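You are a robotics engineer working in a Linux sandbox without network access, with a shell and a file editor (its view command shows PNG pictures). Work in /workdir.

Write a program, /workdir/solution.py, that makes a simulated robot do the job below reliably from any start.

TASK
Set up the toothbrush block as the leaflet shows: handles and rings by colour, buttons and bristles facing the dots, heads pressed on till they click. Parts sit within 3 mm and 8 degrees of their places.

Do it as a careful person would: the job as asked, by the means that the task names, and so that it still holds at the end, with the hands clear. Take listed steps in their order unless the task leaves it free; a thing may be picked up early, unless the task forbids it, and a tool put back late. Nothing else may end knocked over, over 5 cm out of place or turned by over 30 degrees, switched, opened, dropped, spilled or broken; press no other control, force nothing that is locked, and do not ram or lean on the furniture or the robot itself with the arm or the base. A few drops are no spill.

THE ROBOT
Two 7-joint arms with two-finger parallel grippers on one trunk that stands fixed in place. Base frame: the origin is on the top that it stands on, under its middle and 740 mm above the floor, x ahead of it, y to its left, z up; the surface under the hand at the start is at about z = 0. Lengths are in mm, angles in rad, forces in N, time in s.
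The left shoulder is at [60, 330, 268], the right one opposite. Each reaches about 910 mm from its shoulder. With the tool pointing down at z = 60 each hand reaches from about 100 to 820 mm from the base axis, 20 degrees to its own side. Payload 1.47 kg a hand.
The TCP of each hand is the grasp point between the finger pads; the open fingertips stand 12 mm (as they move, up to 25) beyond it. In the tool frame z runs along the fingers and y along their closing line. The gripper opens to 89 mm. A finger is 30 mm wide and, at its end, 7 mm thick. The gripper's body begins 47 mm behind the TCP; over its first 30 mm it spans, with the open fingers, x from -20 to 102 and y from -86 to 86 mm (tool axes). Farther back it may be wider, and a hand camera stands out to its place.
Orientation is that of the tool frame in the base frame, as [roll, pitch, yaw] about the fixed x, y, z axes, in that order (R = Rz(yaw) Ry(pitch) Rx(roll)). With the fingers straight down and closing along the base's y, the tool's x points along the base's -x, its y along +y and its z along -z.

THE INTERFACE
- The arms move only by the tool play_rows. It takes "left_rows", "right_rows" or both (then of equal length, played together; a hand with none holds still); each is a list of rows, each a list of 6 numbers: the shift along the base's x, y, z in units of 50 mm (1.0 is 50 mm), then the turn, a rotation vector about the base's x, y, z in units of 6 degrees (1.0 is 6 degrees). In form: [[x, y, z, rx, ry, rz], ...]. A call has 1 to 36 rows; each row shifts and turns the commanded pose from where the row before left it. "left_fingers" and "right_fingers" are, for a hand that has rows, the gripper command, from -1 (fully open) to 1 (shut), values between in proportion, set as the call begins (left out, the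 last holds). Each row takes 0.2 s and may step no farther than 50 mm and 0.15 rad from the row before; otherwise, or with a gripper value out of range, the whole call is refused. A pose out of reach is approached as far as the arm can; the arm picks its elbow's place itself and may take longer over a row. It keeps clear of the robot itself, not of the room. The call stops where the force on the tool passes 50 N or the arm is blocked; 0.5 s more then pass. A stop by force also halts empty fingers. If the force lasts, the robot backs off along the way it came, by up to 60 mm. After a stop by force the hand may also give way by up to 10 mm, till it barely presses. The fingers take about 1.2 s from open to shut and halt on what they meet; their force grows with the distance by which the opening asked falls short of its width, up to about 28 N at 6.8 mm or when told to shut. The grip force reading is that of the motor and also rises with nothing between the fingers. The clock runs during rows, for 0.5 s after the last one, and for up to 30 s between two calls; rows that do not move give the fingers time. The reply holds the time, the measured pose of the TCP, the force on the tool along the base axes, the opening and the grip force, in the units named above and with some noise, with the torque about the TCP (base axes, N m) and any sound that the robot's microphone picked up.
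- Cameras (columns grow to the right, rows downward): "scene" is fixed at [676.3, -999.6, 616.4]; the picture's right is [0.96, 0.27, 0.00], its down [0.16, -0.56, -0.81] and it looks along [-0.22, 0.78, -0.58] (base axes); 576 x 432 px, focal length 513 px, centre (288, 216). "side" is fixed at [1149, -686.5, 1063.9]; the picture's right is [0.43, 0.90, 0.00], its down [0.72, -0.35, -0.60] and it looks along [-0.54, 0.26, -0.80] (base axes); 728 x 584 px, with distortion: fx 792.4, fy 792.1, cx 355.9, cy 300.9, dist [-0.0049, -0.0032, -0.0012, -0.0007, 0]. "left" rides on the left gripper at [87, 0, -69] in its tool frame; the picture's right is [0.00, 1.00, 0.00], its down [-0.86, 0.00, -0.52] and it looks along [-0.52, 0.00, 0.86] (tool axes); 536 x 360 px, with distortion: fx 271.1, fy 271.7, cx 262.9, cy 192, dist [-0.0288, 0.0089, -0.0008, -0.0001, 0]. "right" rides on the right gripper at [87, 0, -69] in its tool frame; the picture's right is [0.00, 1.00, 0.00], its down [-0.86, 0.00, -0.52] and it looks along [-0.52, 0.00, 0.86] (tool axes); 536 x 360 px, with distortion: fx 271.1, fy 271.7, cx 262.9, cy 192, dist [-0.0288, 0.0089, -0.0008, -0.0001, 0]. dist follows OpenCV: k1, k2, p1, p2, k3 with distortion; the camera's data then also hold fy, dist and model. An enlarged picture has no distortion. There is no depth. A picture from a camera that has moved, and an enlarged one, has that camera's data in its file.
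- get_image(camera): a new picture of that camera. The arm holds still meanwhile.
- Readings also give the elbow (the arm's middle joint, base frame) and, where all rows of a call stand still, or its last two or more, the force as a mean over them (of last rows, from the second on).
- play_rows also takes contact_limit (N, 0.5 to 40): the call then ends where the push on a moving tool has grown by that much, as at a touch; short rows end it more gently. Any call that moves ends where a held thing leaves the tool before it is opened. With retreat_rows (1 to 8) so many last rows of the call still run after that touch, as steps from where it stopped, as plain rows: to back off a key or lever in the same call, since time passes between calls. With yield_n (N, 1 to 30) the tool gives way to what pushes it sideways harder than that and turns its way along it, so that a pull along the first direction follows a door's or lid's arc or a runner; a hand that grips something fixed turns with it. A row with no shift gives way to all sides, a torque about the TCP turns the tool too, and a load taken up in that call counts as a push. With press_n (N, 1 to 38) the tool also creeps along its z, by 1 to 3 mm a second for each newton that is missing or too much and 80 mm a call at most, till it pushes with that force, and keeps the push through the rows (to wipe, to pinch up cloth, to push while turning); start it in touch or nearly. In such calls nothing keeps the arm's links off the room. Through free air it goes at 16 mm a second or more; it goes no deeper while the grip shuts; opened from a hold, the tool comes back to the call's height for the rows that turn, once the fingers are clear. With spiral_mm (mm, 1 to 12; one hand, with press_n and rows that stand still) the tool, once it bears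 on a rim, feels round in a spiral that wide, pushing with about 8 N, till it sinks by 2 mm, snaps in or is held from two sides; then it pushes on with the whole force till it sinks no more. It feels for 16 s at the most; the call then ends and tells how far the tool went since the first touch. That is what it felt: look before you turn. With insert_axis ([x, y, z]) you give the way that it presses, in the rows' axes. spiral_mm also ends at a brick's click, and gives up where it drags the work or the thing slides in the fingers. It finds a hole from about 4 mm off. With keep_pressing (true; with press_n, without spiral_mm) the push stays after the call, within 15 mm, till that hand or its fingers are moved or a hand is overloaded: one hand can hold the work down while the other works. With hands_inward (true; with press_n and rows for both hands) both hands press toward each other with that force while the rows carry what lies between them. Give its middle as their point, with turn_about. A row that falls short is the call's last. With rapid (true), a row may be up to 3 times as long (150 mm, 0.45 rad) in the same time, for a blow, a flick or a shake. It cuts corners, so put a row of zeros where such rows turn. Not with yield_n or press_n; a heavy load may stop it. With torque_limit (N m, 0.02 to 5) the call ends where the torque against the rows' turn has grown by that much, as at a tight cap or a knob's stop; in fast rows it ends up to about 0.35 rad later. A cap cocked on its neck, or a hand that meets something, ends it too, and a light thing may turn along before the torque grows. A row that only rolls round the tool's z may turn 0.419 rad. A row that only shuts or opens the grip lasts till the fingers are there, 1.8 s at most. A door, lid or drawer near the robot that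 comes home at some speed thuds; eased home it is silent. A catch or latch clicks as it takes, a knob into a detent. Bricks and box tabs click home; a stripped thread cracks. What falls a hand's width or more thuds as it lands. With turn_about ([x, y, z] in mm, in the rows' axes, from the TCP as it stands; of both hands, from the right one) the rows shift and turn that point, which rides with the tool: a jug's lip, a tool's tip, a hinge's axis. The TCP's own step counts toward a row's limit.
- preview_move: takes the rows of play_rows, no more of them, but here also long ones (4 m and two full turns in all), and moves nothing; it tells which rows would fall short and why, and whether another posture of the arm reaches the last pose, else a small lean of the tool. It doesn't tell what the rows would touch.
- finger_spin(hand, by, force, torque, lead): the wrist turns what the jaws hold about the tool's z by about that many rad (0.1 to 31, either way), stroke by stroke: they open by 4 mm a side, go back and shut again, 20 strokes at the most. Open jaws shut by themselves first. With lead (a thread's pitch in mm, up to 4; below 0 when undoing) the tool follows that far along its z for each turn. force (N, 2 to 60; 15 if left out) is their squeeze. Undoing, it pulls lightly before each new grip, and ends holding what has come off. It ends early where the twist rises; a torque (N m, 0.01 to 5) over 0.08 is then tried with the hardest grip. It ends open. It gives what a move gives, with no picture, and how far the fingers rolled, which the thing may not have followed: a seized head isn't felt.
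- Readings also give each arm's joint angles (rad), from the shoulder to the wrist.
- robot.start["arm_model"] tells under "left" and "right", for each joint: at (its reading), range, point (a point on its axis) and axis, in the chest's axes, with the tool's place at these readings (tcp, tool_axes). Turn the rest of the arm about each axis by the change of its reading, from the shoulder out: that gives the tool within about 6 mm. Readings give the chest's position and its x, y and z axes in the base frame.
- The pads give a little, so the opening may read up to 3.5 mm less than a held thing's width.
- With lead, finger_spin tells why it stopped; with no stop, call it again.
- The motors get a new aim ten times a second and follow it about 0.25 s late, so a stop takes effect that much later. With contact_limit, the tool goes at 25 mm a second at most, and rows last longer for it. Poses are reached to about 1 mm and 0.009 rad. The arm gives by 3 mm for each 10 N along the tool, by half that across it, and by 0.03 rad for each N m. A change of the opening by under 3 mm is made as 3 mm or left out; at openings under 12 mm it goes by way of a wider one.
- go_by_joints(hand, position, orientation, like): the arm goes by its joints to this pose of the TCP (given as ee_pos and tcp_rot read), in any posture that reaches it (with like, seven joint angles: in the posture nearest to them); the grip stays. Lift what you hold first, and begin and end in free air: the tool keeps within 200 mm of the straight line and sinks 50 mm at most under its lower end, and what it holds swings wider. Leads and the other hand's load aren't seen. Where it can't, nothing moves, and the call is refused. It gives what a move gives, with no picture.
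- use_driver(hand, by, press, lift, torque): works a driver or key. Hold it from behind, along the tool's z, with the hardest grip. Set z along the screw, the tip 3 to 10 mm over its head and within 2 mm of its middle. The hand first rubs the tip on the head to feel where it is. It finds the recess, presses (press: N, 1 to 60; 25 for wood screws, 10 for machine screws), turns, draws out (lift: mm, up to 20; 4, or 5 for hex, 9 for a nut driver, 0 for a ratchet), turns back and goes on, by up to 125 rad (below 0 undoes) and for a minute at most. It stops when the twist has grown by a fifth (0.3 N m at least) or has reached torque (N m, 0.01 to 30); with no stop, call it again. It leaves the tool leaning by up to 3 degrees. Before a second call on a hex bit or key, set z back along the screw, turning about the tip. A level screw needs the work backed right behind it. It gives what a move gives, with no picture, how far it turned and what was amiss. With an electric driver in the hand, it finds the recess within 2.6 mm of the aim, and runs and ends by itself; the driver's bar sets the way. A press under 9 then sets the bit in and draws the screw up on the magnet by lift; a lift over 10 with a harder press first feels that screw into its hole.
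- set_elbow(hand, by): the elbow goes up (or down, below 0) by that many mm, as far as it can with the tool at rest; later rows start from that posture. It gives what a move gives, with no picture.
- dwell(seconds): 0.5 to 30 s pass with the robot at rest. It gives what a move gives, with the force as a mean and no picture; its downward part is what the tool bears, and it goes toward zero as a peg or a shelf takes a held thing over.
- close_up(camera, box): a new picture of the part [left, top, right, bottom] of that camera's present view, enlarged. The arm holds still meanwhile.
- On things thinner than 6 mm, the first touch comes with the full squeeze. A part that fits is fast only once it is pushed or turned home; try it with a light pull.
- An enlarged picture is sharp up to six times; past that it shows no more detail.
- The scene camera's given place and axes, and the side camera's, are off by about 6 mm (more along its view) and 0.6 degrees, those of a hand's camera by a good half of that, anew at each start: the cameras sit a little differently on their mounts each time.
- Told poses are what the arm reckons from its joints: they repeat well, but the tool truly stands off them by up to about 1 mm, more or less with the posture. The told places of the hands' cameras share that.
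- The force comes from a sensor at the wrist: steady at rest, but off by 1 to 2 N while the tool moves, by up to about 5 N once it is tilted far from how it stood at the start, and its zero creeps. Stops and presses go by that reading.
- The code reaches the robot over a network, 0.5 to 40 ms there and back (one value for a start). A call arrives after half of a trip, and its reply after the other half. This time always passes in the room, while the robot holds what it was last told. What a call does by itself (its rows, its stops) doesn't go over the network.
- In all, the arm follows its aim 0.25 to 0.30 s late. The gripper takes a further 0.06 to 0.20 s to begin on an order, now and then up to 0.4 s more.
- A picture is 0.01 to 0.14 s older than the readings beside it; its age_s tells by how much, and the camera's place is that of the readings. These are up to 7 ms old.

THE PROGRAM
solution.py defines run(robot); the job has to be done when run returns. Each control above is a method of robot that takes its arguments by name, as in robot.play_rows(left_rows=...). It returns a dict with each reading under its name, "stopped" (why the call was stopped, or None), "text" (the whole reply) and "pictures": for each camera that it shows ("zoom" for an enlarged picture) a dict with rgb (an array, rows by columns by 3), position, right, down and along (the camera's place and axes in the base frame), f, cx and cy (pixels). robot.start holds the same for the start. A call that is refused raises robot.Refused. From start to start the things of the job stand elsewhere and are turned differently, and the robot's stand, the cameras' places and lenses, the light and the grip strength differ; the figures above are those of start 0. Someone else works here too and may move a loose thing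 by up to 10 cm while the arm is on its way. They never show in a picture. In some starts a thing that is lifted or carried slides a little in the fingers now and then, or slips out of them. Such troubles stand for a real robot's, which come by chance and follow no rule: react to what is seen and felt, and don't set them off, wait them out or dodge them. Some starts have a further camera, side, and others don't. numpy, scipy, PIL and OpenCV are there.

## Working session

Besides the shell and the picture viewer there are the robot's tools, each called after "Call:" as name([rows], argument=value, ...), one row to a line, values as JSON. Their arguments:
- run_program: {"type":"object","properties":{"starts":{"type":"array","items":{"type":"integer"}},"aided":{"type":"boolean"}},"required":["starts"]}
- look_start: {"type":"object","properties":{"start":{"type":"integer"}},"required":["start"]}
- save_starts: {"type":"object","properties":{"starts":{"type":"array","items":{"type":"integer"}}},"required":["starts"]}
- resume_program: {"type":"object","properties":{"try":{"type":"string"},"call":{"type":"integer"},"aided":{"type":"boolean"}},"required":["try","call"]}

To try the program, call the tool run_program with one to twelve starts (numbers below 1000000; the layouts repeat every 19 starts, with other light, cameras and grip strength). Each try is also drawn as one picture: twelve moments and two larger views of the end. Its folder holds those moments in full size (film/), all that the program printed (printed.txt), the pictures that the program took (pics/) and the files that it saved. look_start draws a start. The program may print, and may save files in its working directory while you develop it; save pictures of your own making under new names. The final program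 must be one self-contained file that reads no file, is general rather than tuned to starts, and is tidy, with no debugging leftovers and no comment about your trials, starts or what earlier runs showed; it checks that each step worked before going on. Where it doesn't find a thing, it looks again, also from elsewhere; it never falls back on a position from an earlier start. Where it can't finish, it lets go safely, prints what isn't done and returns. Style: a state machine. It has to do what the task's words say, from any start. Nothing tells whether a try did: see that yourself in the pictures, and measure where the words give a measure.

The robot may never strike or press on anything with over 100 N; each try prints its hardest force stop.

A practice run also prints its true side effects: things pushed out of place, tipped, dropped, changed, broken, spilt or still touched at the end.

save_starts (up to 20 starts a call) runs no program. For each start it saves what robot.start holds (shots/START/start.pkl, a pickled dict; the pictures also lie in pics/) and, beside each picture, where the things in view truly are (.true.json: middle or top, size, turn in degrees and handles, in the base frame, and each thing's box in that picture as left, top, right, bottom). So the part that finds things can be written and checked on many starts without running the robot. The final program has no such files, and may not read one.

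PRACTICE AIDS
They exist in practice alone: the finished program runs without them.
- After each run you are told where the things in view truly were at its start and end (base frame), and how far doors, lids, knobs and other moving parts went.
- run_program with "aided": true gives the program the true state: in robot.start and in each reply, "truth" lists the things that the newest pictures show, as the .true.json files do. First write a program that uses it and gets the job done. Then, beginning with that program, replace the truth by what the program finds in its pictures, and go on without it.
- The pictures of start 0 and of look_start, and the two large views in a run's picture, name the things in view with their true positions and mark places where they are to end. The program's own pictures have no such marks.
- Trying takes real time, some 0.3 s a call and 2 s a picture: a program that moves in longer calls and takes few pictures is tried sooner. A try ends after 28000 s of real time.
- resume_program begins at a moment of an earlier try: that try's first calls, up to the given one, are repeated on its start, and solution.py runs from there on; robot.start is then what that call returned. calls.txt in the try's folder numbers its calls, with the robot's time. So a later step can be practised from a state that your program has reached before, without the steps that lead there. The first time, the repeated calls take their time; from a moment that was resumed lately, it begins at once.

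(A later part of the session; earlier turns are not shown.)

```bash
cd /workdir && cat src/a_head.py src/b_shapes.py
```

```text
"""Sets up the toothbrush block: handles, rings, heads, covers, tube and beaker, in that order.

Lengths are in mm, angles in rad, poses are 4 x 4 matrices in the base frame.  A part's own frame
has its origin in the middle of its foot, z along its axis and -y toward its button or bristles.
"""
import enum
import functools
import itertools
import time
from dataclasses import dataclass, replace

import cv2
import numpy as np
from scipy.linalg import block_diag
from scipy.optimize import least_squares
from scipy.sparse.csgraph import dijkstra
from scipy.spatial.transform import Rotation

HANDS = ("left", "right")
DEG = np.pi / 180
UP = np.array([0.0, 0.0, 1.0])


class Setback(Exception):
    """A step did not work and has to be taken up afresh."""


class Lost(Setback):
    """A thing is not where it was thought to be."""

    def __init__(self, thing):
        super().__init__(f"the {thing.name} is not where it was expected")
        self.thing = thing


# --------------------------------------------------------------------------- poses

def frame(shift=(0, 0, 0), turn=(0, 0, 0)):
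    pose = np.eye(4)
    pose[:3, :3] = cv2.Rodrigues(np.array(turn, float))[0]
    pose[:3, 3] = shift
    return pose


def upright(x, y, z=0.0, yaw=0.0):
    return frame((x, y, z), (0, 0, yaw))


def inverse(pose):
    return np.linalg.inv(pose)


def apply(pose, points):
    return np.asarray(points, float) @ pose[:3, :3].T + pose[:3, 3]


def shifted(pose, by):
    moved = np.array(pose)
    moved[..., :3, 3] += by
    return moved


def raised(pose, by):
    return shifted(pose, by * UP)


def spun(pose, by):
    return pose @ frame(turn=by * UP)


def turn_between(start, end):
    """The rotation vector, in base axes, that turns one pose's axes into the other's."""
    return Rotation.from_matrix(end[..., :3, :3] @ np.swapaxes(start[..., :3, :3], -1, -2)).as_rotvec()


def yaw_of(pose):
    return np.arctan2(pose[1, 0] - pose[0, 1], pose[0, 0] + pose[1, 1])


def azimuth_of(vectors):
    return np.arctan2(vectors[..., 1], vectors[..., 0])


def tilt_of(pose):
    return np.arccos(np.clip(pose[2, 2], -1, 1))


def wrapped(angle, period=2 * np.pi):
    return (angle + period / 2) % period - period / 2


def length(vectors):
    return np.linalg.norm(vectors, axis=-1)


def unit(vectors):
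    return vectors / np.maximum(length(vectors), 1e-9)[..., None]


def tool_down(azimuth, lean=0.0):
    """Fingers down with the camera toward the azimuth; a lean above 0 raises the camera's side."""
    return frame(turn=(0, 0, azimuth)) @ frame(turn=(np.pi, 0, 0)) @ frame(turn=(0, lean, 0))


# --------------------------------------------------------------------------- kinematics

class Chain:
    """One arm's kinematics, for many postures at once."""

    def __init__(self, model, chest):
        self.zero = np.array(model["at"])
        self.low, self.high = np.array(model["range"]).T
        self.points = apply(chest, model["point"])
        self.axes = unit(np.array(model["axis"]) @ chest[:3, :3].T)
        self.cross = np.array([np.cross(np.eye(3), axis) for axis in self.axes])
        tool = frame(model["tcp"], Rotation.from_matrix(np.array(model["tool_axes"]).T).as_rotvec())
        self.tool = chest @ tool
        self.shoulder = self.points[1]

    def forward(self, joints):
        """Tool poses, joint places and joint axes for postures (n, 7)."""
        angles = np.atleast_2d(joints) - self.zero
        link = np.tile(np.eye(4), (len(angles), 1, 1))
        step = link.copy()
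        points, axes = [], []
        for point, axis, cross, angle in zip(self.points, self.axes, self.cross, angles.T[:, :, None, None]):
            points.append(link[:, :3, :3] @ point + link[:, :3, 3])
            axes.append(link[:, :3, :3] @ axis)
            step[:, :3, :3] = np.eye(3) + np.sin(angle) * cross + (1 - np.cos(angle)) * (cross @ cross)
            step[:, :3, 3] = point - step[:, :3, :3] @ point
            link = link @ step
        return link @ self.tool, np.stack(points, 1), np.stack(axes, 1)

    def elbow_up(self, poses):
        """Rough postures with the elbow up, to start the solver from."""
        way = poses[:, :3, 3] - 247 * poses[:, :3, 2] - self.shoulder
        joints = np.tile([0.0, 0.0, 0.0, 1.9, 0.0, np.pi - 1.9, 0.0], (len(poses), 1))
        joints[:, 0] = np.arctan2(way[:, 1], way[:, 0]) * np.sign(self.axes[0, 2])
        tools, _, axes = self.forward(joints)
        joints[:, 6] = np.sum(turn_between(tools, poses) * axes[:, 6], axis=1)
        return joints

    def solve(self, poses, seed=None):
        """Postures for tool poses (n, 4, 4), and which of them are sound and clear of the joints' ends."""
        joints = self.elbow_up(poses) if seed is None else np.array(np.broadcast_to(seed, (len(poses), 7)))
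        free = [0, 1, 3, 4, 5, 6]
        unsolved = np.arange(len(poses))
        for _ in range(25):
            tools, points, axes = self.forward(joints[unsolved])
            miss = np.hstack([(poses[unsolved, :3, 3] - tools[:, :3, 3]) / 300, turn_between(tools, poses[unsolved])])
            slope = np.concatenate([np.cross(axes, tools[:, None, :3, 3] - points) / 300, axes], 2)[:, free]
            step = np.linalg.solve(slope @ slope.transpose(0, 2, 1) + 1e-3 * np.eye(6), slope @ miss[..., None])[..., 0]
            joints[unsolved[:, None], free] += step / np.maximum(1, 2.5 * np.abs(step).max(1))[:, None]
            unsolved = unsolved[length(miss) > 2e-3]
            if not len(unsolved):
                break
        joints[:, ::2] = wrapped(joints[:, ::2])
        sound = np.all((joints > self.low + 0.1) & (joints < self.high - 0.1), axis=1)
        sound[unsolved] = False
        return joints, sound


# --------------------------------------------------------------------------- shapes

@dataclass
class Solid:
    """A box, or a cylinder about its own z, swollen by a pad."""
    pose: np.ndarray
    half: tuple
    round: bool = False
    pad: float = 0.0

    def at(self, pose):
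        return Solid(pose @ self.pose, self.half, self.round, self.pad)

    def local(self, points):
        return (points - self.pose[:3, 3]) @ self.pose[:3, :3]

    def distance(self, points):
        x, y, z = np.moveaxis(np.abs(self.local(points)), -1, 0)
        if self.round:
            x, y = np.hypot(x, y), np.zeros_like(y)
        over = np.array([x - self.half[0], y - self.half[1], z - self.half[2]])
        return np.sqrt((np.maximum(over, 0) ** 2).sum(0)) + np.minimum(over.max(0), 0) - self.pad

    def hides(self, eyes, points):
        """Whether the sight lines from eyes to points pass through the solid's box."""
        start, end = self.local(eyes), self.local(points)
        half = (np.array(self.half) + 0.8 * self.pad) * ((0.85, 0.85, 1) if self.round else 1)
        first, second = (-half - start) / (end - start + 1e-9), (half - start) / (end - start + 1e-9)
        return np.maximum(np.minimum(first, second).max(-1), 0) < np.minimum(np.maximum(first, second).min(-1), 0.995)


def box(xs, ys, zs):
    spans = np.array([xs, ys, zs], float)
    return Solid(frame(spans.mean(1)), tuple(np.abs(spans[:, 1] - spans[:, 0]) / 2))


def post(radius, low, high, x=0.0, y=0.0):
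    return Solid(frame((x, y, (low + high) / 2)), (radius, radius, (high - low) / 2), True)


def circle(radius, z, count, x=0.0, y=0.0):
    angles = (np.arange(count) + 0.5) * 2 * np.pi / count
    return np.column_stack([x + radius * np.cos(angles), y + radius * np.sin(angles), np.full(count, z)])


def polygon(corners, z, step):
    corners = np.array([(x, y, z) for x, y in corners], float)
    return np.vstack([np.linspace(a, b, round(length(b - a) / step), endpoint=False)
                      for a, b in zip(corners, np.roll(corners, -1, 0))])


def rectangle(xs, ys, z, step):
    return polygon([(xs[0], ys[0]), (xs[1], ys[0]), (xs[1], ys[1]), (xs[0], ys[1])], z, step)


class Patch:
    """A flat patch on a thing's face, given by its border counterclockwise.

    An edge is four vectors: its middle, its way, and the normals of the two faces that meet in it.
    The paint names what sets the inside off from its surroundings in a picture.
    """

    def __init__(self, paint, border, pose=np.eye(4)):
        start, end, normal = apply(pose, border), apply(pose, np.roll(border, -1, 0)), pose[:3, 2]
        outward = 0.01 * unit(np.cross(end - start, normal))
        self.paint = paint
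        self.edges = np.stack([(start + end) / 2, end - start, outward + normal, outward - normal], 1)


class Body:
    """A stack of round or oval sections (z, radius in x[, radius in y]) about the z of a pose."""

    def __init__(self, paint, sections, pose=np.eye(4), sides=40, bore=0.0):
        self.paint, self.to_own, self.bore = paint, inverse(pose), bore
        self.sections = rows = np.array([(row[1], row[-1], row[0]) for row in sections], float)
        ends = rows[[0, -1]] * (0.01, 0.01, 1)
        between = [np.linspace(a, b, 1 + int(length(b - a) / 2.5), endpoint=False) for a, b in zip(rows, rows[1:])]
        net = apply(pose, np.vstack([ends[:1], *between, rows[-1:], ends[1:]])[:, None] * circle(1, 1, sides))
        after = np.roll(net, -1, 1)
        faces = unit(np.cross(after[1:] - net[:-1], net[1:] - after[:-1]))
        around = np.stack([(net + after)[1:-1] / 2, (after - net)[1:-1], faces[:-1], faces[1:]], 2)
        along = np.stack([(net[1:] + net[:-1]) / 2, net[1:] - net[:-1], faces, np.roll(faces, 1, 1)], 2)[1:-1]
        self.edges = np.vstack([around.reshape(-1, 4, 3), along.reshape(-1, 4, 3)])

    def encloses(self, points):
        x, y, z = np.moveaxis(apply(self.to_own, points), -1, 0)
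        a, b = (np.maximum(np.interp(z, self.sections[:, 2], self.sections[:, i], 0, 0) - 0.1, 1e-6) for i in (0, 1))
        return ((x / a) ** 2 + (y / b) ** 2 < 1) & (np.hypot(x, y) >= self.bore)


@dataclass
class Hold:
    """A way to take a part: a point of its axis lies between the pads."""
    height: float       # of that point
    width: float        # of the part there
    depth: float        # from the fingertips to that point
    offset: float = 0   # of that point along the tool's x
    side: float = None  # the one azimuth, with its opposite, that the tool's x may have
    play: float = 9     # by which the fingers stand wider than the part on their way to it

    @property
    def opening(self):
        return self.width + self.play

    def grips(self, azimuths, lean):
        """Tool poses in the part's frame."""
        back = frame((-self.offset, 0, self.depth - fingertips(self.width)))
        return np.array([raised(tool_down(azimuth, lean), self.height) @ back for azimuth in azimuths])


@dataclass(eq=False)
class Kind:
    """A sort of thing: its shape, its looks, and where the fingers take it."""
    solids: list
    pieces: list
    mark: tuple = ()        # a paint, and a point that always shows it
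    grain: float = 4.0      # the step of a search for it
    period: float = 0.0     # the turn about its axis after which it looks the same; 0 for any
    holds: tuple = ()       # the best one first
    lead: float = 0.0       # the way it goes down into or over its seat
    give: float = 0.0       # the share by which it gets thinner between the pads

    def __post_init__(self):
        self.edges = np.vstack([piece.edges for piece in self.pieces])
        self.owners = np.repeat(np.arange(len(self.pieces)), [len(piece.edges) for piece in self.pieces])
        self.flat = np.array([isinstance(piece, Patch) for piece in self.pieces])[self.owners]
        self.sharp = np.sum(self.edges[:, 2] * self.edges[:, 3], 1) < 0.8
        self.height = self.edges[:, 0, 2].max()
        self.radius = length(self.edges[:, 0, :2]).max()
        diagonals = np.array(list(itertools.product((-1, 1), repeat=3)))
        self.corners = self.edges[(self.edges[:, 0] @ diagonals.T).argmax(0), 0]

    def showing(self, eye):
        """The edges that show from an eye in the thing's frame, and which of them bound its outline."""
        facing = np.einsum("ij,ikj->ki", unit(eye - self.edges[:, 0]), self.edges[:, 2:])
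        bounding = np.where(self.flat, facing[0] > 0.2, facing[0] * facing[1] < 0)
        chosen = np.flatnonzero(bounding | self.sharp & (facing.min(0) > 0.1))
        middles = self.edges[chosen, :1]
        rays = middles + np.geomspace(0.6, 160, 40)[:, None] * unit(eye - middles)
        for piece in self.pieces:
            if isinstance(piece, Body):
                clear = ~piece.encloses(rays).any(1)
                chosen, rays = chosen[clear], rays[clear]
        return chosen, bounding[chosen]

    def balls(self):
        """Spheres (x, y, z, radius) that fill the thing roughly."""
        rows = []
        for solid in self.solids:
            radius, reach = solid.half[0], max(solid.half[2] - solid.half[0], 0)
            heights = np.linspace(-reach, reach, 2 + int(reach / 5))
            rows += [(*(solid.pose[:3, 3] + z * UP), radius) for z in heights]
        return np.array(rows)


HOLES = {"teal": (-98, 14.2), "pink": (-36, 14.2), "tube": (22, 15.7), "beaker": (88, 28.0)}    # x and radius
BLOCK_TOP, HOLE_FLOOR, RACK_TOP = 30.0, 7.0, 10.0
SHOULDER, COLLAR_TOP = 132.0, 137.5                             # where ring and head sit on a handle
CLICK_TRAVEL, COVER_FOOT = 13.5, 35.0                           # a head's way home, and where a cover sits on it
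FRONT = frame(turn=(np.pi / 2, 0, 0))                           # z toward a part's front
SHEET = frame((0, -96, 3), (62 * DEG, 0, 0))                    # the leaflet's face, y up the page
FULL_TURN = 2 * np.pi

BLOCK = Kind([box((-128, 128), (-42, 42), (0, BLOCK_TOP))],
             [Patch("grey", rectangle((-128, 128), (-42, 42), BLOCK_TOP, 6)),
              *(Patch("dark", circle(radius, BLOCK_TOP, 36, x)) for x, radius in HOLES.values()),
              *(Patch(colour, circle(6, BLOCK_TOP, 24, HOLES[colour][0], -28)) for colour in ("teal", "pink"))],
             mark=("grey", (-7, 0, BLOCK_TOP)), grain=6, period=FULL_TURN)
RACK = Kind([box((-25, 175), (-25, 25), (0, RACK_TOP))] + [post(5, 0, 26, x) for x in (0, 50, 100, 150)],
            [Patch("light", rectangle((-25, 175), (-25, 25), RACK_TOP, 4))], period=FULL_TURN)
LEAFLET = Kind([box((-220, 220), (-8, 305), (-130, 8)).at(SHEET)],
               [Patch("cool", rectangle((-210, 210), (0, 299), 0, 25), SHEET),
                Patch("dark", rectangle((8, 191), (16, 77), 0, 5), SHEET),
                Patch("light", circle(19, 0, 20, 162, 46), SHEET),
                Patch("dark", polygon([(-195, 219), (-118, 202), (-106, 220), (-180, 236)], 0, 6), SHEET)],
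               mark=("grey", apply(SHEET, (52, 62, 0))), grain=8, period=FULL_TURN)
BUTTON = Body("plain", [(13.15, 4.95), (14.1, 4.55)], raised(FRONT, 88), 24)
HANDLE = Kind([post(13.5, 0, 132), post(4, 132, 158)],
              [Body("own", [(0, 12.2), (1.6, 13.5), (50, 13.55), (80, 13.4), (100, 13.1), (118, 12.2), (132, 10.4)]),
               Body("plain", [(132, 4.55), (137.5, 4.55)], sides=12),
               Body("plain", [(137.5, 2.2), (156, 2.2), (158, 1.2)], sides=10), BUTTON],
              mark=("own", (0, 0, 115)), period=FULL_TURN, lead=23,
              holds=[Hold(100, 26.5, 10), Hold(108, 26, 10), Hold(85, 27, 8, 6), Hold(85, 27, 8, -6),
                     Hold(62, 27, 8), Hold(42, 27, 8)])
RING = Kind([post(10, 0, 6)],
            [Body("own", [(0, 9.3), (0.7, 10), (5.3, 10), (6, 9.3)], bore=6.2),
             Patch("dark", circle(4.9, 5.2, 24)), Patch("dark", circle(4.9, 0.8, 24)[::-1])],
            mark=("own", (7, 0, 6)), grain=2.5, lead=26,
            holds=[Hold(3, 20, 5), Hold(3, 20, 1.7),
                   *(Hold(4.3, 20, 1.7, offset, play=5) for offset in (6, -6, 10, -10, 12, -12))])
HEAD = Kind([post(7.5, 0, 55), post(9, 55, 69, y=-3)],
            [Body("cool", [(0, 7.3), (12, 7.4), (41, 3.5), (56, 3.0)], sides=32),
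             Body("cool", [(-2.6, 6.5), (2.6, 6.5)], raised(FRONT, 62.2), 28),
             *(Body(paint, [(2.6, 1.4), (9.6, 1.4)], spun(raised(FRONT, 62.2), i * np.pi / 4) @ frame((4.25, 0, 0)), 6)
               for i, paint in enumerate(["cool", "blue"] * 4))],
            mark=("cool", (0, 0, 62)), grain=3, period=FULL_TURN, lead=7,
            holds=[Hold(9, 15, 5, play=20), *(Hold(20, 14, 3.5, offset, play=21) for offset in (10, -10)),
                   Hold(35, 12, 5, play=23)])
COVER = Kind([post(13.5, 0, 36)], [Body("cool", [(0, 13.25), (33.5, 13.25), (36, 11)])],
             mark=("blue", (0, 0, 30)), lead=34,
             holds=[Hold(22, 27, 9), Hold(22, 27, 8, 6), Hold(22, 27, 8, -6), Hold(12, 27, 6, 6), Hold(12, 27, 6, -6)])
TUBE = Kind([post(15, 0, 40), box((-19.5, 19.5), (-14, 14), (40, 85)), box((-23, 23), (-8, 8), (85, 130))],
            [Body("green", [(0, 14.4), (25, 14.5), (36, 15.3, 14.5)]),
             Body("cool", [(36, 15.3, 14.5), (54, 16.4, 13.5), (80, 18.9, 9.6), (109, 21.5, 4.1)]),
             Body("green", [(109, 21.5, 4.1), (130, 23, 0.6)])],
            mark=("green", (0, 0, 122)), period=np.pi, lead=23, give=0.12,
            holds=[Hold(100, 12, 10, side=0), *(Hold(119, 7, 10, offset, side=0) for offset in (0, 12, -12)),
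                   *(Hold(62, 33, 6, offset, side=np.pi / 2, play=21) for offset in (8, -8))])
BEAKER = Kind([post(29.5, 0, 85)],
              [Body("any", [(0, 26.5), (85, 29.6)], sides=48), Patch("dark", circle(27.1, 85, 72))],
              mark=("warm", (0, 0, 60)), grain=3, lead=23,
              holds=[Hold(78, 59, 12), Hold(62, 58, 12), Hold(40, 56, 10)])


@dataclass(eq=False)
class Thing:
    name: str
    kind: Kind
    colour: str = ""
    base: "Thing" = None        # what it goes in or on
    seat: np.ndarray = None     # its place in the frame of that
    pose: np.ndarray = None     # None while it is not known
    last_seen: np.ndarray = None
    maybe_seated: bool = False  # of one that is lost: its seat is the first place to look at
    ghost: tuple = ()           # of one that is lost: the solids that may still be there
    refuted: tuple = ()         # the places where a closer look did not bear it out
    hunted: bool = False        # its pose comes from a hunt, so the next search is a survey
    lifted: bool = False
    done: bool = False
    clicked: bool = False
    attempts: int = 0

    def solids(self):
        return [] if self.pose is None else [solid.at(self.pose) for solid in self.kind.solids]

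    def paint(self, name):
        return PAINTS.index(self.colour if name == "own" else name)

    def lowest(self, pose):
        return apply(pose, self.kind.edges[::3, 0])[:, 2].min()

    def goal(self):
        return self.base.pose @ self.seat

    def corners(self):
        return apply(self.pose, self.kind.corners)

    def middle(self):
        return apply(self.pose, UP * self.kind.height / 2)


# --------------------------------------------------------------------------- the robot's own shape

FULL_OPENING, PALM = 89.0, 46.5
LENS = frame((86.73, 0.3, -69), (0, -0.5443, 0)) @ frame(turn=(0, 0, np.pi / 2))     # a hand's camera in its tool frame
POLE = [post(56, 0, 42), post(46, 42, 80), box((-120, 78), (-28, 28), (79, 102)), post(22, 100, 120, -85),
        post(20, 0, 900).at(frame((0, 0, 95), (0, -0.2, 0)))]
BODY_BALLS = np.array(
    [(x, y, -59, 12.5) for x in (-10, 4, 18) for y in range(-40, 41, 16)]
    + [(3, y, -85, 32) for y in (-22, 0, 22)] + [(0, y, -118, 37) for y in (-17, 17)]
    + [(-43, y, z, 17) for y in (-8, 8) for z in (-93, -109)]
    + [(93, 0, -83, 23), (50, 0, -115, 12), (65, 0, -105, 12), (78, 0, -95, 12)]
    + [(0, 0, z, 52) for z in (-170, -215, -255)])


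def fingertips(opening):
    """How far the fingertips stand beyond the TCP."""
    return np.sqrt(55 ** 2 - (opening / 2 - 9) ** 2) - 30


def finger_balls(opening):
    y, z = opening / 2, fingertips(opening)
    one = np.array([(x, y + 3.5, z - back, 3.5) for x in (-12.5, -6, 0, 6, 12.5) for back in (3.5, 9)]
                   + [(x, y + 7, z - back, 7) for x in (-9, 0, 9) for back in (17, 27, 37)]
                   + [(x, y + 11.5, z - 47, 8.5) for x in (-7, 7)]
                   + [(0, y + 20, z - 55, 11), (0, y + 28, z - 62, 11), (0, y + 41, z - 72, 12)])
    return np.vstack([one, one * (1, -1, 1, 1)])


def finger_solids(opening):
    y, z = opening / 2, fingertips(opening)
    spans = (((0, 7.5), (z - 10, z + 0.5)), ((0, 15), (z - 41, z - 10)), ((3, 50), (z - 75, z - 41)))
    return [box((-16.5, 16.5), side * (y + np.array(ys)), zs) for side in (-1, 1) for ys, zs in spans]
```

```bash
cd /workdir && cat src/d_motion.py src/f_plan.py
```

```text
# --------------------------------------------------------------------------- moving the arms

CRUISE = 180.0      # fingers and loads pass over loose things at this height


class Arm:
    """One arm: its readings, and the calls that move it."""

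    def __init__(self, robot, name):
        self.robot, self.name = robot, name
        chest = frame(robot.start["chest position"])
        chest[:3, :3] = np.array(robot.start["chest axes"]).T
        self.chain = Chain(robot.start["arm_model"][name], chest)
        self.mount = np.eye(4)      # the camera's true pose in its told one
        self.calibrated = False
        self.load = None            # the thing in the fingers
        self.load_pose = None       # its pose in the tool frame
        self.load_width = 0.0       # the opening at which it was taken
        self.trail = []             # the last postures that it came by, the latest first
        self.read(robot.start)
        self.rest = self.joints     # the posture in which it waits for the other arm

    def read(self, reply):
        self.reply = reply
        turn = Rotation.from_euler("xyz", reply[self.name + "_tcp_rot"]).as_rotvec()
        self.pose = frame(reply[self.name + "_ee_pos"], turn)
        self.joints = np.array(reply[self.name + "_joint angles"])
        self.opening = reply[self.name + "_grip_width"]
        if self.load and self.opening < max(self.load_width - 8, 1):
            raise Lost(self.unload())

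    def take(self, part, load_pose):
        self.load, self.load_pose, self.load_width = part, load_pose, self.opening
        part.last_seen, part.lifted, part.hunted = part.pose, True, False

    def unload(self):
        part, self.load = self.load, None
        part.pose = self.pose @ self.load_pose
        return part

    def load_foot(self):
        return (self.pose @ self.load_pose)[:3, 3]

    def heard(self, sound):
        return sound in self.reply.get("heard", "")

    def play(self, rows, **options):
        """Plays rows of shifts and turns; tells whether the call was stopped."""
        rows = np.array(rows, float) / np.repeat([50, 6 * DEG], 3)
        self.read(self.robot.play_rows(**{self.name + "_rows": rows.tolist()}, **options))
        return self.reply["stopped"] is not None

    def shift(self, by, turn=(0, 0, 0), step=20.0, **options):
        count = int(np.clip(np.ceil(max(length(by) / step, length(turn) / 0.08)), 1, 36))
        return self.play([np.hstack([by, turn]) / count] * count, **options)

    def move(self, goal, **options):
        """Goes straight to a pose.  A turn too small for the arm to make is left out."""
        turn = turn_between(self.pose, goal)
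        return self.shift(goal[:3, 3] - self.pose[:3, 3], turn * (length(turn) > 0.011), **options)

    def glide(self, goal, **options):
        if self.move(goal, **options) or length(goal[:3, 3] - self.pose[:3, 3]) > 4:
            raise Setback(f"the {self.name} hand did not get to its goal ({self.reply['stopped']})")

    def home_in(self, point, goal, within):
        """Nudges the tool till a point of its frame lies at the goal."""
        for _ in range(5):
            miss = goal - apply(self.pose, point)
            if length(miss) < within:
                break
            self.shift(miss * (1.0 if length(miss) > 1.5 else 0.7))

    def fingers(self, opening):
        order = float(np.clip(1 - 2 * opening / FULL_OPENING, -1, 1))
        self.play([np.zeros(6)], **{self.name + "_fingers": order})

    def swing(self, joints):
        """Goes by the joints, in legs so short that the tool stays near a straight line."""
        legs = int(np.ceil(max(np.abs(joints - self.joints)[:6].max(), 0.01) / 0.9))
        for posture in np.linspace(self.joints, joints, legs + 1)[1:]:
            pose, trail = self.chain.forward(posture)[0][0], [self.joints, *self.trail[:4]]
            self.read(self.robot.go_by_joints(
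                hand=self.name, position=pose[:3, 3].tolist(), like=posture.tolist(),
                orientation=Rotation.from_matrix(pose[:3, :3]).as_euler("xyz").tolist()))
            self.trail = trail
            if self.reply["stopped"]:
                raise Setback(f"the {self.name} arm was stopped on its way ({self.reply['stopped']})")

    def folded(self, bearing, wrist=0.0):
        """The posture with the hand drawn in, at that angle of the first joint."""
        azimuth = bearing * np.sign(self.chain.axes[0, 2])
        place = self.chain.shoulder * (1, 1, 0) + (230 * np.cos(azimuth), 230 * np.sin(azimuth), 540)
        joints = self.chain.solve(shifted(tool_down(azimuth), place)[None])[0][0]
        joints[6] = wrist
        return joints

    def postures(self, poses, seed=None):
        """Postures for poses, and which are usable: not stretched, the camera off the forearm."""
        joints, sound = self.chain.solve(poses, seed)
        return joints, sound & (joints[:, 3] > 0.68) & (joints[:, 5] < 2.35) & (np.abs(joints[:, 4]) < 2.2)

    def link_balls(self, joints):
        """Spheres (n, m, 4) round upper arm, forearm and wrist."""
        points = self.chain.forward(joints)[1]
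        shoulder, elbow, wrist = points[:, 1], points[:, 3], points[:, 4]
        middles = [(shoulder + elbow) / 2, elbow] + [elbow + part * (wrist - elbow) for part in (0.25, 0.5, 0.75, 1)]
        radii = np.broadcast_to(np.array([100.0, 100, 90, 80, 75, 75])[:, None], (len(points), 6, 1))
        return np.concatenate([np.stack(middles, 1), radii], 2)

    def column(self):
        return post(68, 0, 330, *self.chain.shoulder[:2])

    def solids(self, joints):
        """The whole arm in a posture, as the other arm has to keep off it."""
        tool = self.chain.forward(joints)[0][0]
        hand = [box((-58, 45), (-90, 90), (-290, 26)), box((45, 115), (-18, 18), (-130, -62))]
        return ([self.column(), post(118, 150, 345, *self.chain.shoulder[:2])] + [solid.at(tool) for solid in hand]
                + [Solid(frame(ball[:3]), (0, 0, 0), pad=ball[3]) for ball in self.link_balls(joints)[0]])


def carried(poses, balls):
    """Spheres (m, 4) of a moving frame, at each of its poses (n, 4, 4)."""
    middles = balls[:, :3] @ np.swapaxes(poses[:, :3, :3], 1, 2) + poses[:, None, :3, 3]
    return np.concatenate([middles, np.broadcast_to(balls[:, 3:], (*middles.shape[:2], 1))], 2)


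def gaps(balls, solids):
    """The least gap between each set of spheres (n, m, 4) and the solids, up to 50 mm."""
    least = np.full(len(balls), 50.0)
    middles = balls[..., :3].mean(1)
    reach = (length(balls[..., :3] - middles[:, None]) + balls[..., 3]).max(1, initial=0)
    for solid in solids:
        near = np.flatnonzero(solid.distance(middles) - reach < least)
        if len(near):
            least[near] = np.minimum(least[near], (solid.distance(balls[near, :, :3]) - balls[near, :, 3]).min(1))
    return least


class Room:
    """Everything that an arm has to keep off, and the ways round it."""

    BEARINGS = circle(1, 0, 24)

    def __init__(self, arms, things):
        self.arms, self.things = arms, things
        self.limits = np.full(len(self.BEARINGS), np.inf)

    def other(self, arm):
        return self.arms[1 - self.arms.index(arm)]

    def fence(self, leaflet):
        """A wall may stand right behind the leaflet: the arms go no farther that way than it or their own sweep."""
        taken = np.vstack([apply(leaflet.pose, rectangle((-210, 210), (-96, 96), 0, 96))]
                          + [circle(235, 0, 24, *arm.chain.shoulder[:2]) for arm in self.arms])
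        behind = self.BEARINGS @ leaflet.pose[:3, 1] > np.cos(25 * DEG)
        self.limits = np.where(behind, (taken @ self.BEARINGS.T).max(0), np.inf)

    def solids(self, arm, without=(), now=False):
        """What an arm has to keep off: now, or once the other arm has gone to rest."""
        other = self.other(arm)
        return (POLE + [arm.column()] + other.solids(other.joints if now else other.rest)
                + [solid for thing in self.things if thing not in without for solid in thing.solids()])

    def obstacles(self, arm, now=False):
        """What a travelling arm has to keep off, with the things that it cannot be sure of."""
        ghosts = [solid for thing in self.things if thing.pose is None for solid in thing.ghost]
        return self.solids(arm, [arm.load], now) + ghosts

    def clearance(self, arm, joints, hand, solids):
        """The least gap that the arm, with the spheres of its hand, keeps in each posture."""
        sets = carried(arm.chain.forward(joints)[0], hand), arm.link_balls(joints)
        ends = np.concatenate([sets[0][:, ::3], sets[1]], 1)
        to_wall = (self.limits - ends[..., :3] @ self.BEARINGS.T - ends[..., 3:]).min((1, 2), initial=50)
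        apart = [solid for solid in solids if length((solid.pose[:3, 3] - arm.chain.shoulder)[:2]) > 1]
        return np.minimum(np.minimum(gaps(sets[0], solids), gaps(sets[1], apart)), to_wall + 15)

    def hand_balls(self, arm):
        balls = [BODY_BALLS, finger_balls(arm.opening)]
        if arm.load:
            balls.append(carried(arm.load_pose[None], arm.load.kind.balls())[0])
        return np.vstack(balls)

    def stations(self, arm, tools):
        """Postures for tool poses, and which of them the arm can take up with room to spare."""
        postures, usable = arm.postures(tools)
        usable[usable] = self.clearance(arm, postures[usable], self.hand_balls(arm), self.obstacles(arm)) > 22
        return postures, usable

    def route(self, arm, goal):
        """The shortest clear way to a posture, high over the loose things, as a list of postures; or None."""
        hand, ends = self.hand_balls(arm), np.array([arm.joints, goal])
        solids = self.obstacles(arm, now=True) + [box((-2000, 2000), (-2000, 2000), (-100, CRUISE - 20))]
        detours = [up * UP + aside for up in (60, 140, 240) for aside in [np.zeros(3), *circle(100, 0, 6)]]
        stops = []
        for joints in np.linspace(*ends, 3):
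            pose = arm.chain.forward(joints)[0][0]
            postures, usable = arm.postures(np.array([shifted(pose, detour) for detour in detours]), joints)
            stops += [*postures[usable], arm.folded(joints[0], joints[6]), arm.folded(joints[0])]
        stops = np.vstack([ends, np.array(stops)[self.clearance(arm, np.array(stops), hand, solids) > 18]])
        at_ends = self.clearance(arm, ends, hand, solids)

        @functools.cache
        def free(a, b):
            line = np.linspace(stops[a], stops[b], 3 + int(np.abs(stops[a] - stops[b]).max() / 0.04))
            allowed = np.minimum(18, (at_ends - 2 + 20 * np.abs(line[:, None] - ends)[..., :6].max(2)).min(1))
            return np.all(self.clearance(arm, line, hand, solids) > allowed)

        efforts = 0.3 + length(stops[:, None, :6] - stops[:, :6])
        while (onward := dijkstra(efforts.T, indices=1, return_predecessors=True)[1])[0] >= 0:
            way = [0]
            while way[-1] != 1 and free(way[-1], onward[way[-1]]):
                way.append(onward[way[-1]])
            if way[-1] == 1:
                return stops[way[1:]]
            efforts[way[-1], onward[way[-1]]] = np.inf
        return None

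    def follow(self, arm, goal):
        """Takes an arm to a posture; tells whether there was a way."""
        route = self.route(arm, goal) if np.abs(goal - arm.joints).max() > 0.02 else []
        try:
            for joints in [] if route is None else route:
                arm.swing(joints)
        except arm.robot.Refused:
            return False
        return route is not None

    def reach(self, arm, *goals):
        """Takes an arm to the first posture that it can get to.  With an empty hand it may first go back a way."""
        return any(self.follow(arm, start) and any(self.follow(arm, goal) for goal in goals)
                   for start in [arm.joints] + ([] if arm.load else arm.trail))

    def travel(self, arm, *goals):
        """Takes an arm to one of the postures, once the other has gone to rest."""
        other = self.other(arm)
        if np.abs(other.rest - other.joints).max() > 0.15 and not self.follow(other, other.rest):
            if not (self.reach(arm, arm.rest) and self.reach(other, other.rest)):
                raise Setback("the arms stand in each other's way")
        if not self.reach(arm, *goals):
            raise Setback(f"the {arm.name} arm finds no clear way")

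    def choose_rests(self):
        """Each arm is to wait folded, turned as far from the things as it can."""
        places = np.array([thing.pose[:3, 3] for thing in self.things
                           if thing.pose is not None and thing.kind is not LEAFLET] + [np.zeros(3)])
        for arm in self.arms:
            best = -np.inf
            for way in (-1, 1):
                bearings = np.arange(arm.joints[0], way * 2.4, way * 0.1)
                postures = np.array([arm.folded(bearing) for bearing in [arm.joints[0], *bearings]])
                clear = self.clearance(arm, postures, self.hand_balls(arm), self.solids(arm)) > 20
                for joints in postures[np.logical_and.accumulate(clear)]:
                    spare = length((arm.chain.forward(joints)[0][0, :3, 3] - places)[:, :2]).min()
                    if min(spare, 340) > best:
                        best, arm.rest = min(spare, 340), joints


# --------------------------------------------------------------------------- planning grips

@dataclass
class Plan:
    cost: float
    arm: Arm
    hold: Hold
    grip: np.ndarray        # the tool's pose in the part's frame
    over_part: np.ndarray   # the postures from which the hand goes straight down
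    over_goal: np.ndarray
    base: Thing             # None where the part is only set down on the table, to be taken anew
    seat: np.ndarray        # the part's goal in the frame of that base

    @property
    def goal(self):
        return self.base.pose @ self.seat if self.base else self.seat


LIFT_OFF = 20.0
AZIMUTHS = np.arange(0, 360, 10) * DEG
ROLLS = np.arange(-40, 41, 10) * DEG
LEANS = np.array([0, 12, -12, 24, -24, 35, -35, 45, -45, 55, -55]) * DEG
MOST_LEAN = 58 * DEG


class Planner:
    """Chooses grips that leave room for the hand both where a part is and where it goes."""

    def __init__(self, room):
        self.room = room
        self.failed = []    # plans that did not work; like ones are put last

    def descents(self, arm, tools, opening, rise, floor, watched, without, beside=(), slant=0.0):
        """What it costs to go down to each tool pose, and the postures to start from.

        The fingers have to stay over the floor, and the camera should see the watched points.
        The fingers may enclose the solids named as beside them.  With a slant, the way comes
        from the side to which the hand leans, and only its last part is straight down.
        """
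        def on_the_way(poses, height):
            return shifted(poses, height * UP - slant * max(height - LIFT_OFF, 0) * unit(poses[:, :3, 2] * (1, 1, 0)))

        solids, fingers = self.room.solids(arm, without), finger_balls(opening)
        taller = [solid for solid in solids if solid.pose[2, 3] + np.abs(solid.pose[2, :3]) @ solid.half > floor + 1]
        tips, body = carried(tools, fingers), carried(tools, BODY_BALLS)
        spare = np.where((tips[..., 2] - tips[..., 3]).min(1) > floor + 0.9, 50.0, 0.0)
        spare = np.minimum.reduce([spare, (body[..., 2] - body[..., 3]).min(1), 10 * gaps(body, beside)])
        for height in np.cumsum([0, 6, 7, 8, 10, 12, 14, 16, 18, 20, 22, 24, 26]):
            if not (still := spare > 1).any():
                break
            poses = on_the_way(tools[still], min(height, rise))
            spare[still] = np.minimum.reduce([spare[still], gaps(carried(poses, fingers), taller),
                                              gaps(carried(poses, BODY_BALLS), taller) - 2])
        costs, postures, still = np.full(len(tools), np.inf), np.zeros((len(tools), 7)), spare > 1
        if still.any():
            low, usable = arm.postures(tools[still])
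            high = low
            for height in np.linspace(0, rise, 5):
                high, also = arm.postures(on_the_way(tools[still], height), high)
                usable &= self.room.clearance(arm, high, BODY_BALLS, taller) > 3
            usable &= also & (np.abs(high - low).max(1) < 1.2)
            wrist, elbow, roll = np.abs(low[:, 6]), high[:, 3], np.abs(tools[still, 2, 1])
            strain = 2 * np.maximum(wrist - 2.2, 0) + 2 * np.maximum(0.95 - elbow, 0) + 0.05 * wrist + 4 * roll
            unseen = 1 - in_sight(raised(tools[still], 30), watched, taller, opening).mean(1)
            tried = sum(np.exp(-2 * length(high - posture) ** 2) for plan in self.failed if plan.arm is arm
                        for posture in (plan.over_part, plan.over_goal))
            costs[still] = np.where(usable, 10 / np.minimum(spare[still], 25) + strain + 2 * unseen + tried, np.inf)
            postures[still] = high
        return costs, postures

    def stack(self, base):
        """A part, with the others that stand on the same axis."""
        return [thing for thing in self.room.things if thing.base and thing.pose is not None
                and base.kind is not BLOCK and length((thing.pose - base.pose)[:2, 3]) < 10]

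    def picks(self, arm, part, most_lean=np.pi):
        """Ways to take a part, the plainest first: a cost, the hold, the grips' lean and azimuths, the descents."""
        tilt, floor = tilt_of(part.pose), part.lowest(part.pose)
        slants = [0.0, 0.6] if part.corners()[:, 2].max() < 40 else [0.0]
        if np.sin(tilt) < 0.14:
            fans = [(AZIMUTHS, np.pi * round(tilt / np.pi))]
        else:
            fans = [(azimuth_of(side * part.pose[2, :3]) + ROLLS, -side * tilt) for side in (1, -1)]
        choices = itertools.product(enumerate(part.kind.holds), LEANS, fans)
        choices = [(0.4 * rank + 1.5 * (abs(lean) + abs(lean + own)) + lean ** 2 + (lean + own) ** 2,
                    hold, wrapped(lean + own), azimuths) for (rank, hold), lean, (azimuths, own) in choices]
        for cost, hold, lean, azimuths in sorted(choices, key=lambda choice: choice[0]):
            if hold.side is not None:
                azimuths = azimuths[np.abs(wrapped(azimuths - hold.side, np.pi)) < 5.01 * DEG]
            for slant in slants if len(azimuths) and abs(lean) <= most_lean else ():
                costs, postures = self.descents(
                    arm, part.pose @ hold.grips(azimuths, lean), hold.opening, max(CRUISE - floor, 45),
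                    floor, part.corners(), self.stack(part), part.solids(), slant)
                if np.isfinite(costs).any():
                    yield cost, hold, lean, azimuths, costs + 3 * slant, postures

    def to_seat(self, arm, part):
        """The best plan that takes a part straight to its place, or None."""
        seat, best = raised(part.seat, CLICK_TRAVEL * (part.kind is HEAD)), None
        goal = part.base.pose @ seat
        mouth = apply(goal, circle(part.kind.solids[0].half[0], part.kind.lead, 8))
        for cost, hold, lean, azimuths, pick_costs, over_part in self.picks(arm, part, MOST_LEAN):
            if best and best.cost < cost + 0.8:
                break
            others = azimuths[0] + AZIMUTHS
            costs, over_goal = self.descents(arm, goal @ hold.grips(others, lean), hold.opening,
                                             max(CRUISE - goal[2, 3], part.kind.lead + 30), goal[2, 3], mouth,
                                             [part, *self.stack(part.base)])
            turns = others - azimuths[:, None]
            alike = np.abs(wrapped(turns, part.kind.period or 10 * DEG)) < DEG
            total = np.where(alike, cost + pick_costs[:, None] + costs, np.inf)
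            i, j = np.unravel_index(total.argmin(), total.shape)
            if total[i, j] < (best.cost if best else np.inf):
                best = Plan(total[i, j], arm, hold, hold.grips(azimuths, lean)[i], over_part[i], over_goal[j],
                            part.base, spun(seat, turns[i, j]))
        return best

    def to_table(self, arm, part, spots):
        """A plan that sets a part down at one of the spots, upright or so that it can be righted, or None."""
        picks = sorted(itertools.islice(self.picks(arm, part), 100), key=lambda pick: pick[0] + pick[4].min())
        tilts = np.array([0, 20, 40] if part.kind is RING else [0, 90] if tilt_of(part.pose) > 1 else [0]) * DEG
        useless = set()
        for tilt, (cost, hold, lean, azimuths, pick_costs, over_part), spot in itertools.product(tilts, picks, spots):
            if abs(abs(lean) - tilt) > MOST_LEAN:
                continue
            i = pick_costs.argmin()
            grip = hold.grips(azimuths, lean)[i]
            goals = np.array([tool_down(azimuth, lean - np.sign(lean) * tilt) for azimuth in AZIMUTHS]) @ inverse(grip)
            middles = goals[:, :3, 3] + goals[:, :3, 2] * part.kind.height / 2
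            goals = shifted(goals, (spot - middles) * (1, 1, 0) - UP * part.lowest(goals[0]))
            costs, over_goal = self.descents(arm, goals @ grip, hold.opening, CRUISE, 0, spot[None], [part])
            for j in np.argsort(costs)[:np.isfinite(costs).sum()]:
                if (lie := (*spot, j // 3, lean > 0)) in useless:
                    continue
                if tilt < 1 or any(self.picks(arm, replace(part, pose=goals[j]), 40 * DEG)):
                    return Plan(cost + pick_costs[i] + costs[j] + 5, arm, hold, grip, over_part[i], over_goal[j],
                                None, goals[j])
                useless.add(lie)
        return None

    def free_spots(self, part, block, leaflet):
        """Clear places on the table to both sides of the block, in easy reach of the arm that is nearer to it."""
        arm = min(self.room.arms, key=lambda arm: length(block.middle() - arm.chain.shoulder))
        along = [(x, y, 0) for x in range(-330, 331, 30) for y in range(-120, 121, 30)]
        spots = apply(upright(*block.pose[:2, 3], 8, yaw_of(leaflet.pose)), along)
        room = np.min([solid.distance(spots) for solid in self.room.solids(arm, [part])], 0)
        reach = length((spots - arm.chain.shoulder)[:, :2])
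        worth = np.minimum(room, 95) - 0.1 * length(spots - part.middle()) - np.maximum(np.abs(reach - 420) - 150, 0)
        chosen = []
        for spot in spots[room > 40][np.argsort(-worth[room > 40])]:
            if all(length(spot - other) > 80 for other in chosen):
                chosen.append(spot)
        return chosen[:4]

    def to_press(self, arm, head):
        """The tool's pose with its palm on a head that is home, and the posture over it."""
        top = apply(head.goal(), UP * (HEAD.height - PALM))
        tools = np.array([shifted(tool_down(azimuth), top) for azimuth in AZIMUTHS])
        costs, postures = self.descents(arm, tools, PRESS_OPENING, 115, BLOCK_TOP, head.corners(),
                                        self.stack(head.base))
        if not np.isfinite(costs).any():
            raise Setback("there is no room to press the head on")
        return tools[costs.argmin()], postures[costs.argmin()]

    def to_drag(self, arm, part):
        """The tool's pose with its shut fingers on a low part, the posture over it, and the way into the open."""
        ways, solids = circle(20, 0, 16), self.room.solids(arm, [part])
        room = [gaps(carried(np.array([shifted(part.pose, share * way) for way in ways]), part.kind.balls()), solids)
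                for share in (0.3, 1, 2)]
        way = ways[np.sum(room, 0).argmax()]
        top = part.middle() + UP * (part.middle()[2] - part.lowest(part.pose))
        choices = [(azimuth, lean, offset) for azimuth in AZIMUTHS for lean in LEANS[:9]
                   for offset in ([14 * np.sign(lean)] if lean else (0, 8, -8))]
        tools = np.array([shifted(tool_down(azimuth, lean), top) @ frame((offset, 0, -fingertips(0)))
                          for azimuth, lean, offset in choices])
        costs, postures = self.descents(arm, tools, 0, CRUISE, 0, part.corners(), [part])
        costs += [4 * abs(lean) + 2 * abs(np.sin(azimuth - azimuth_of(way))) for azimuth, lean, _ in choices]
        if not np.isfinite(costs).any():
            raise Setback(f"there is no way to get at the {part.name}")
        return tools[costs.argmin()], postures[costs.argmin()], way
```

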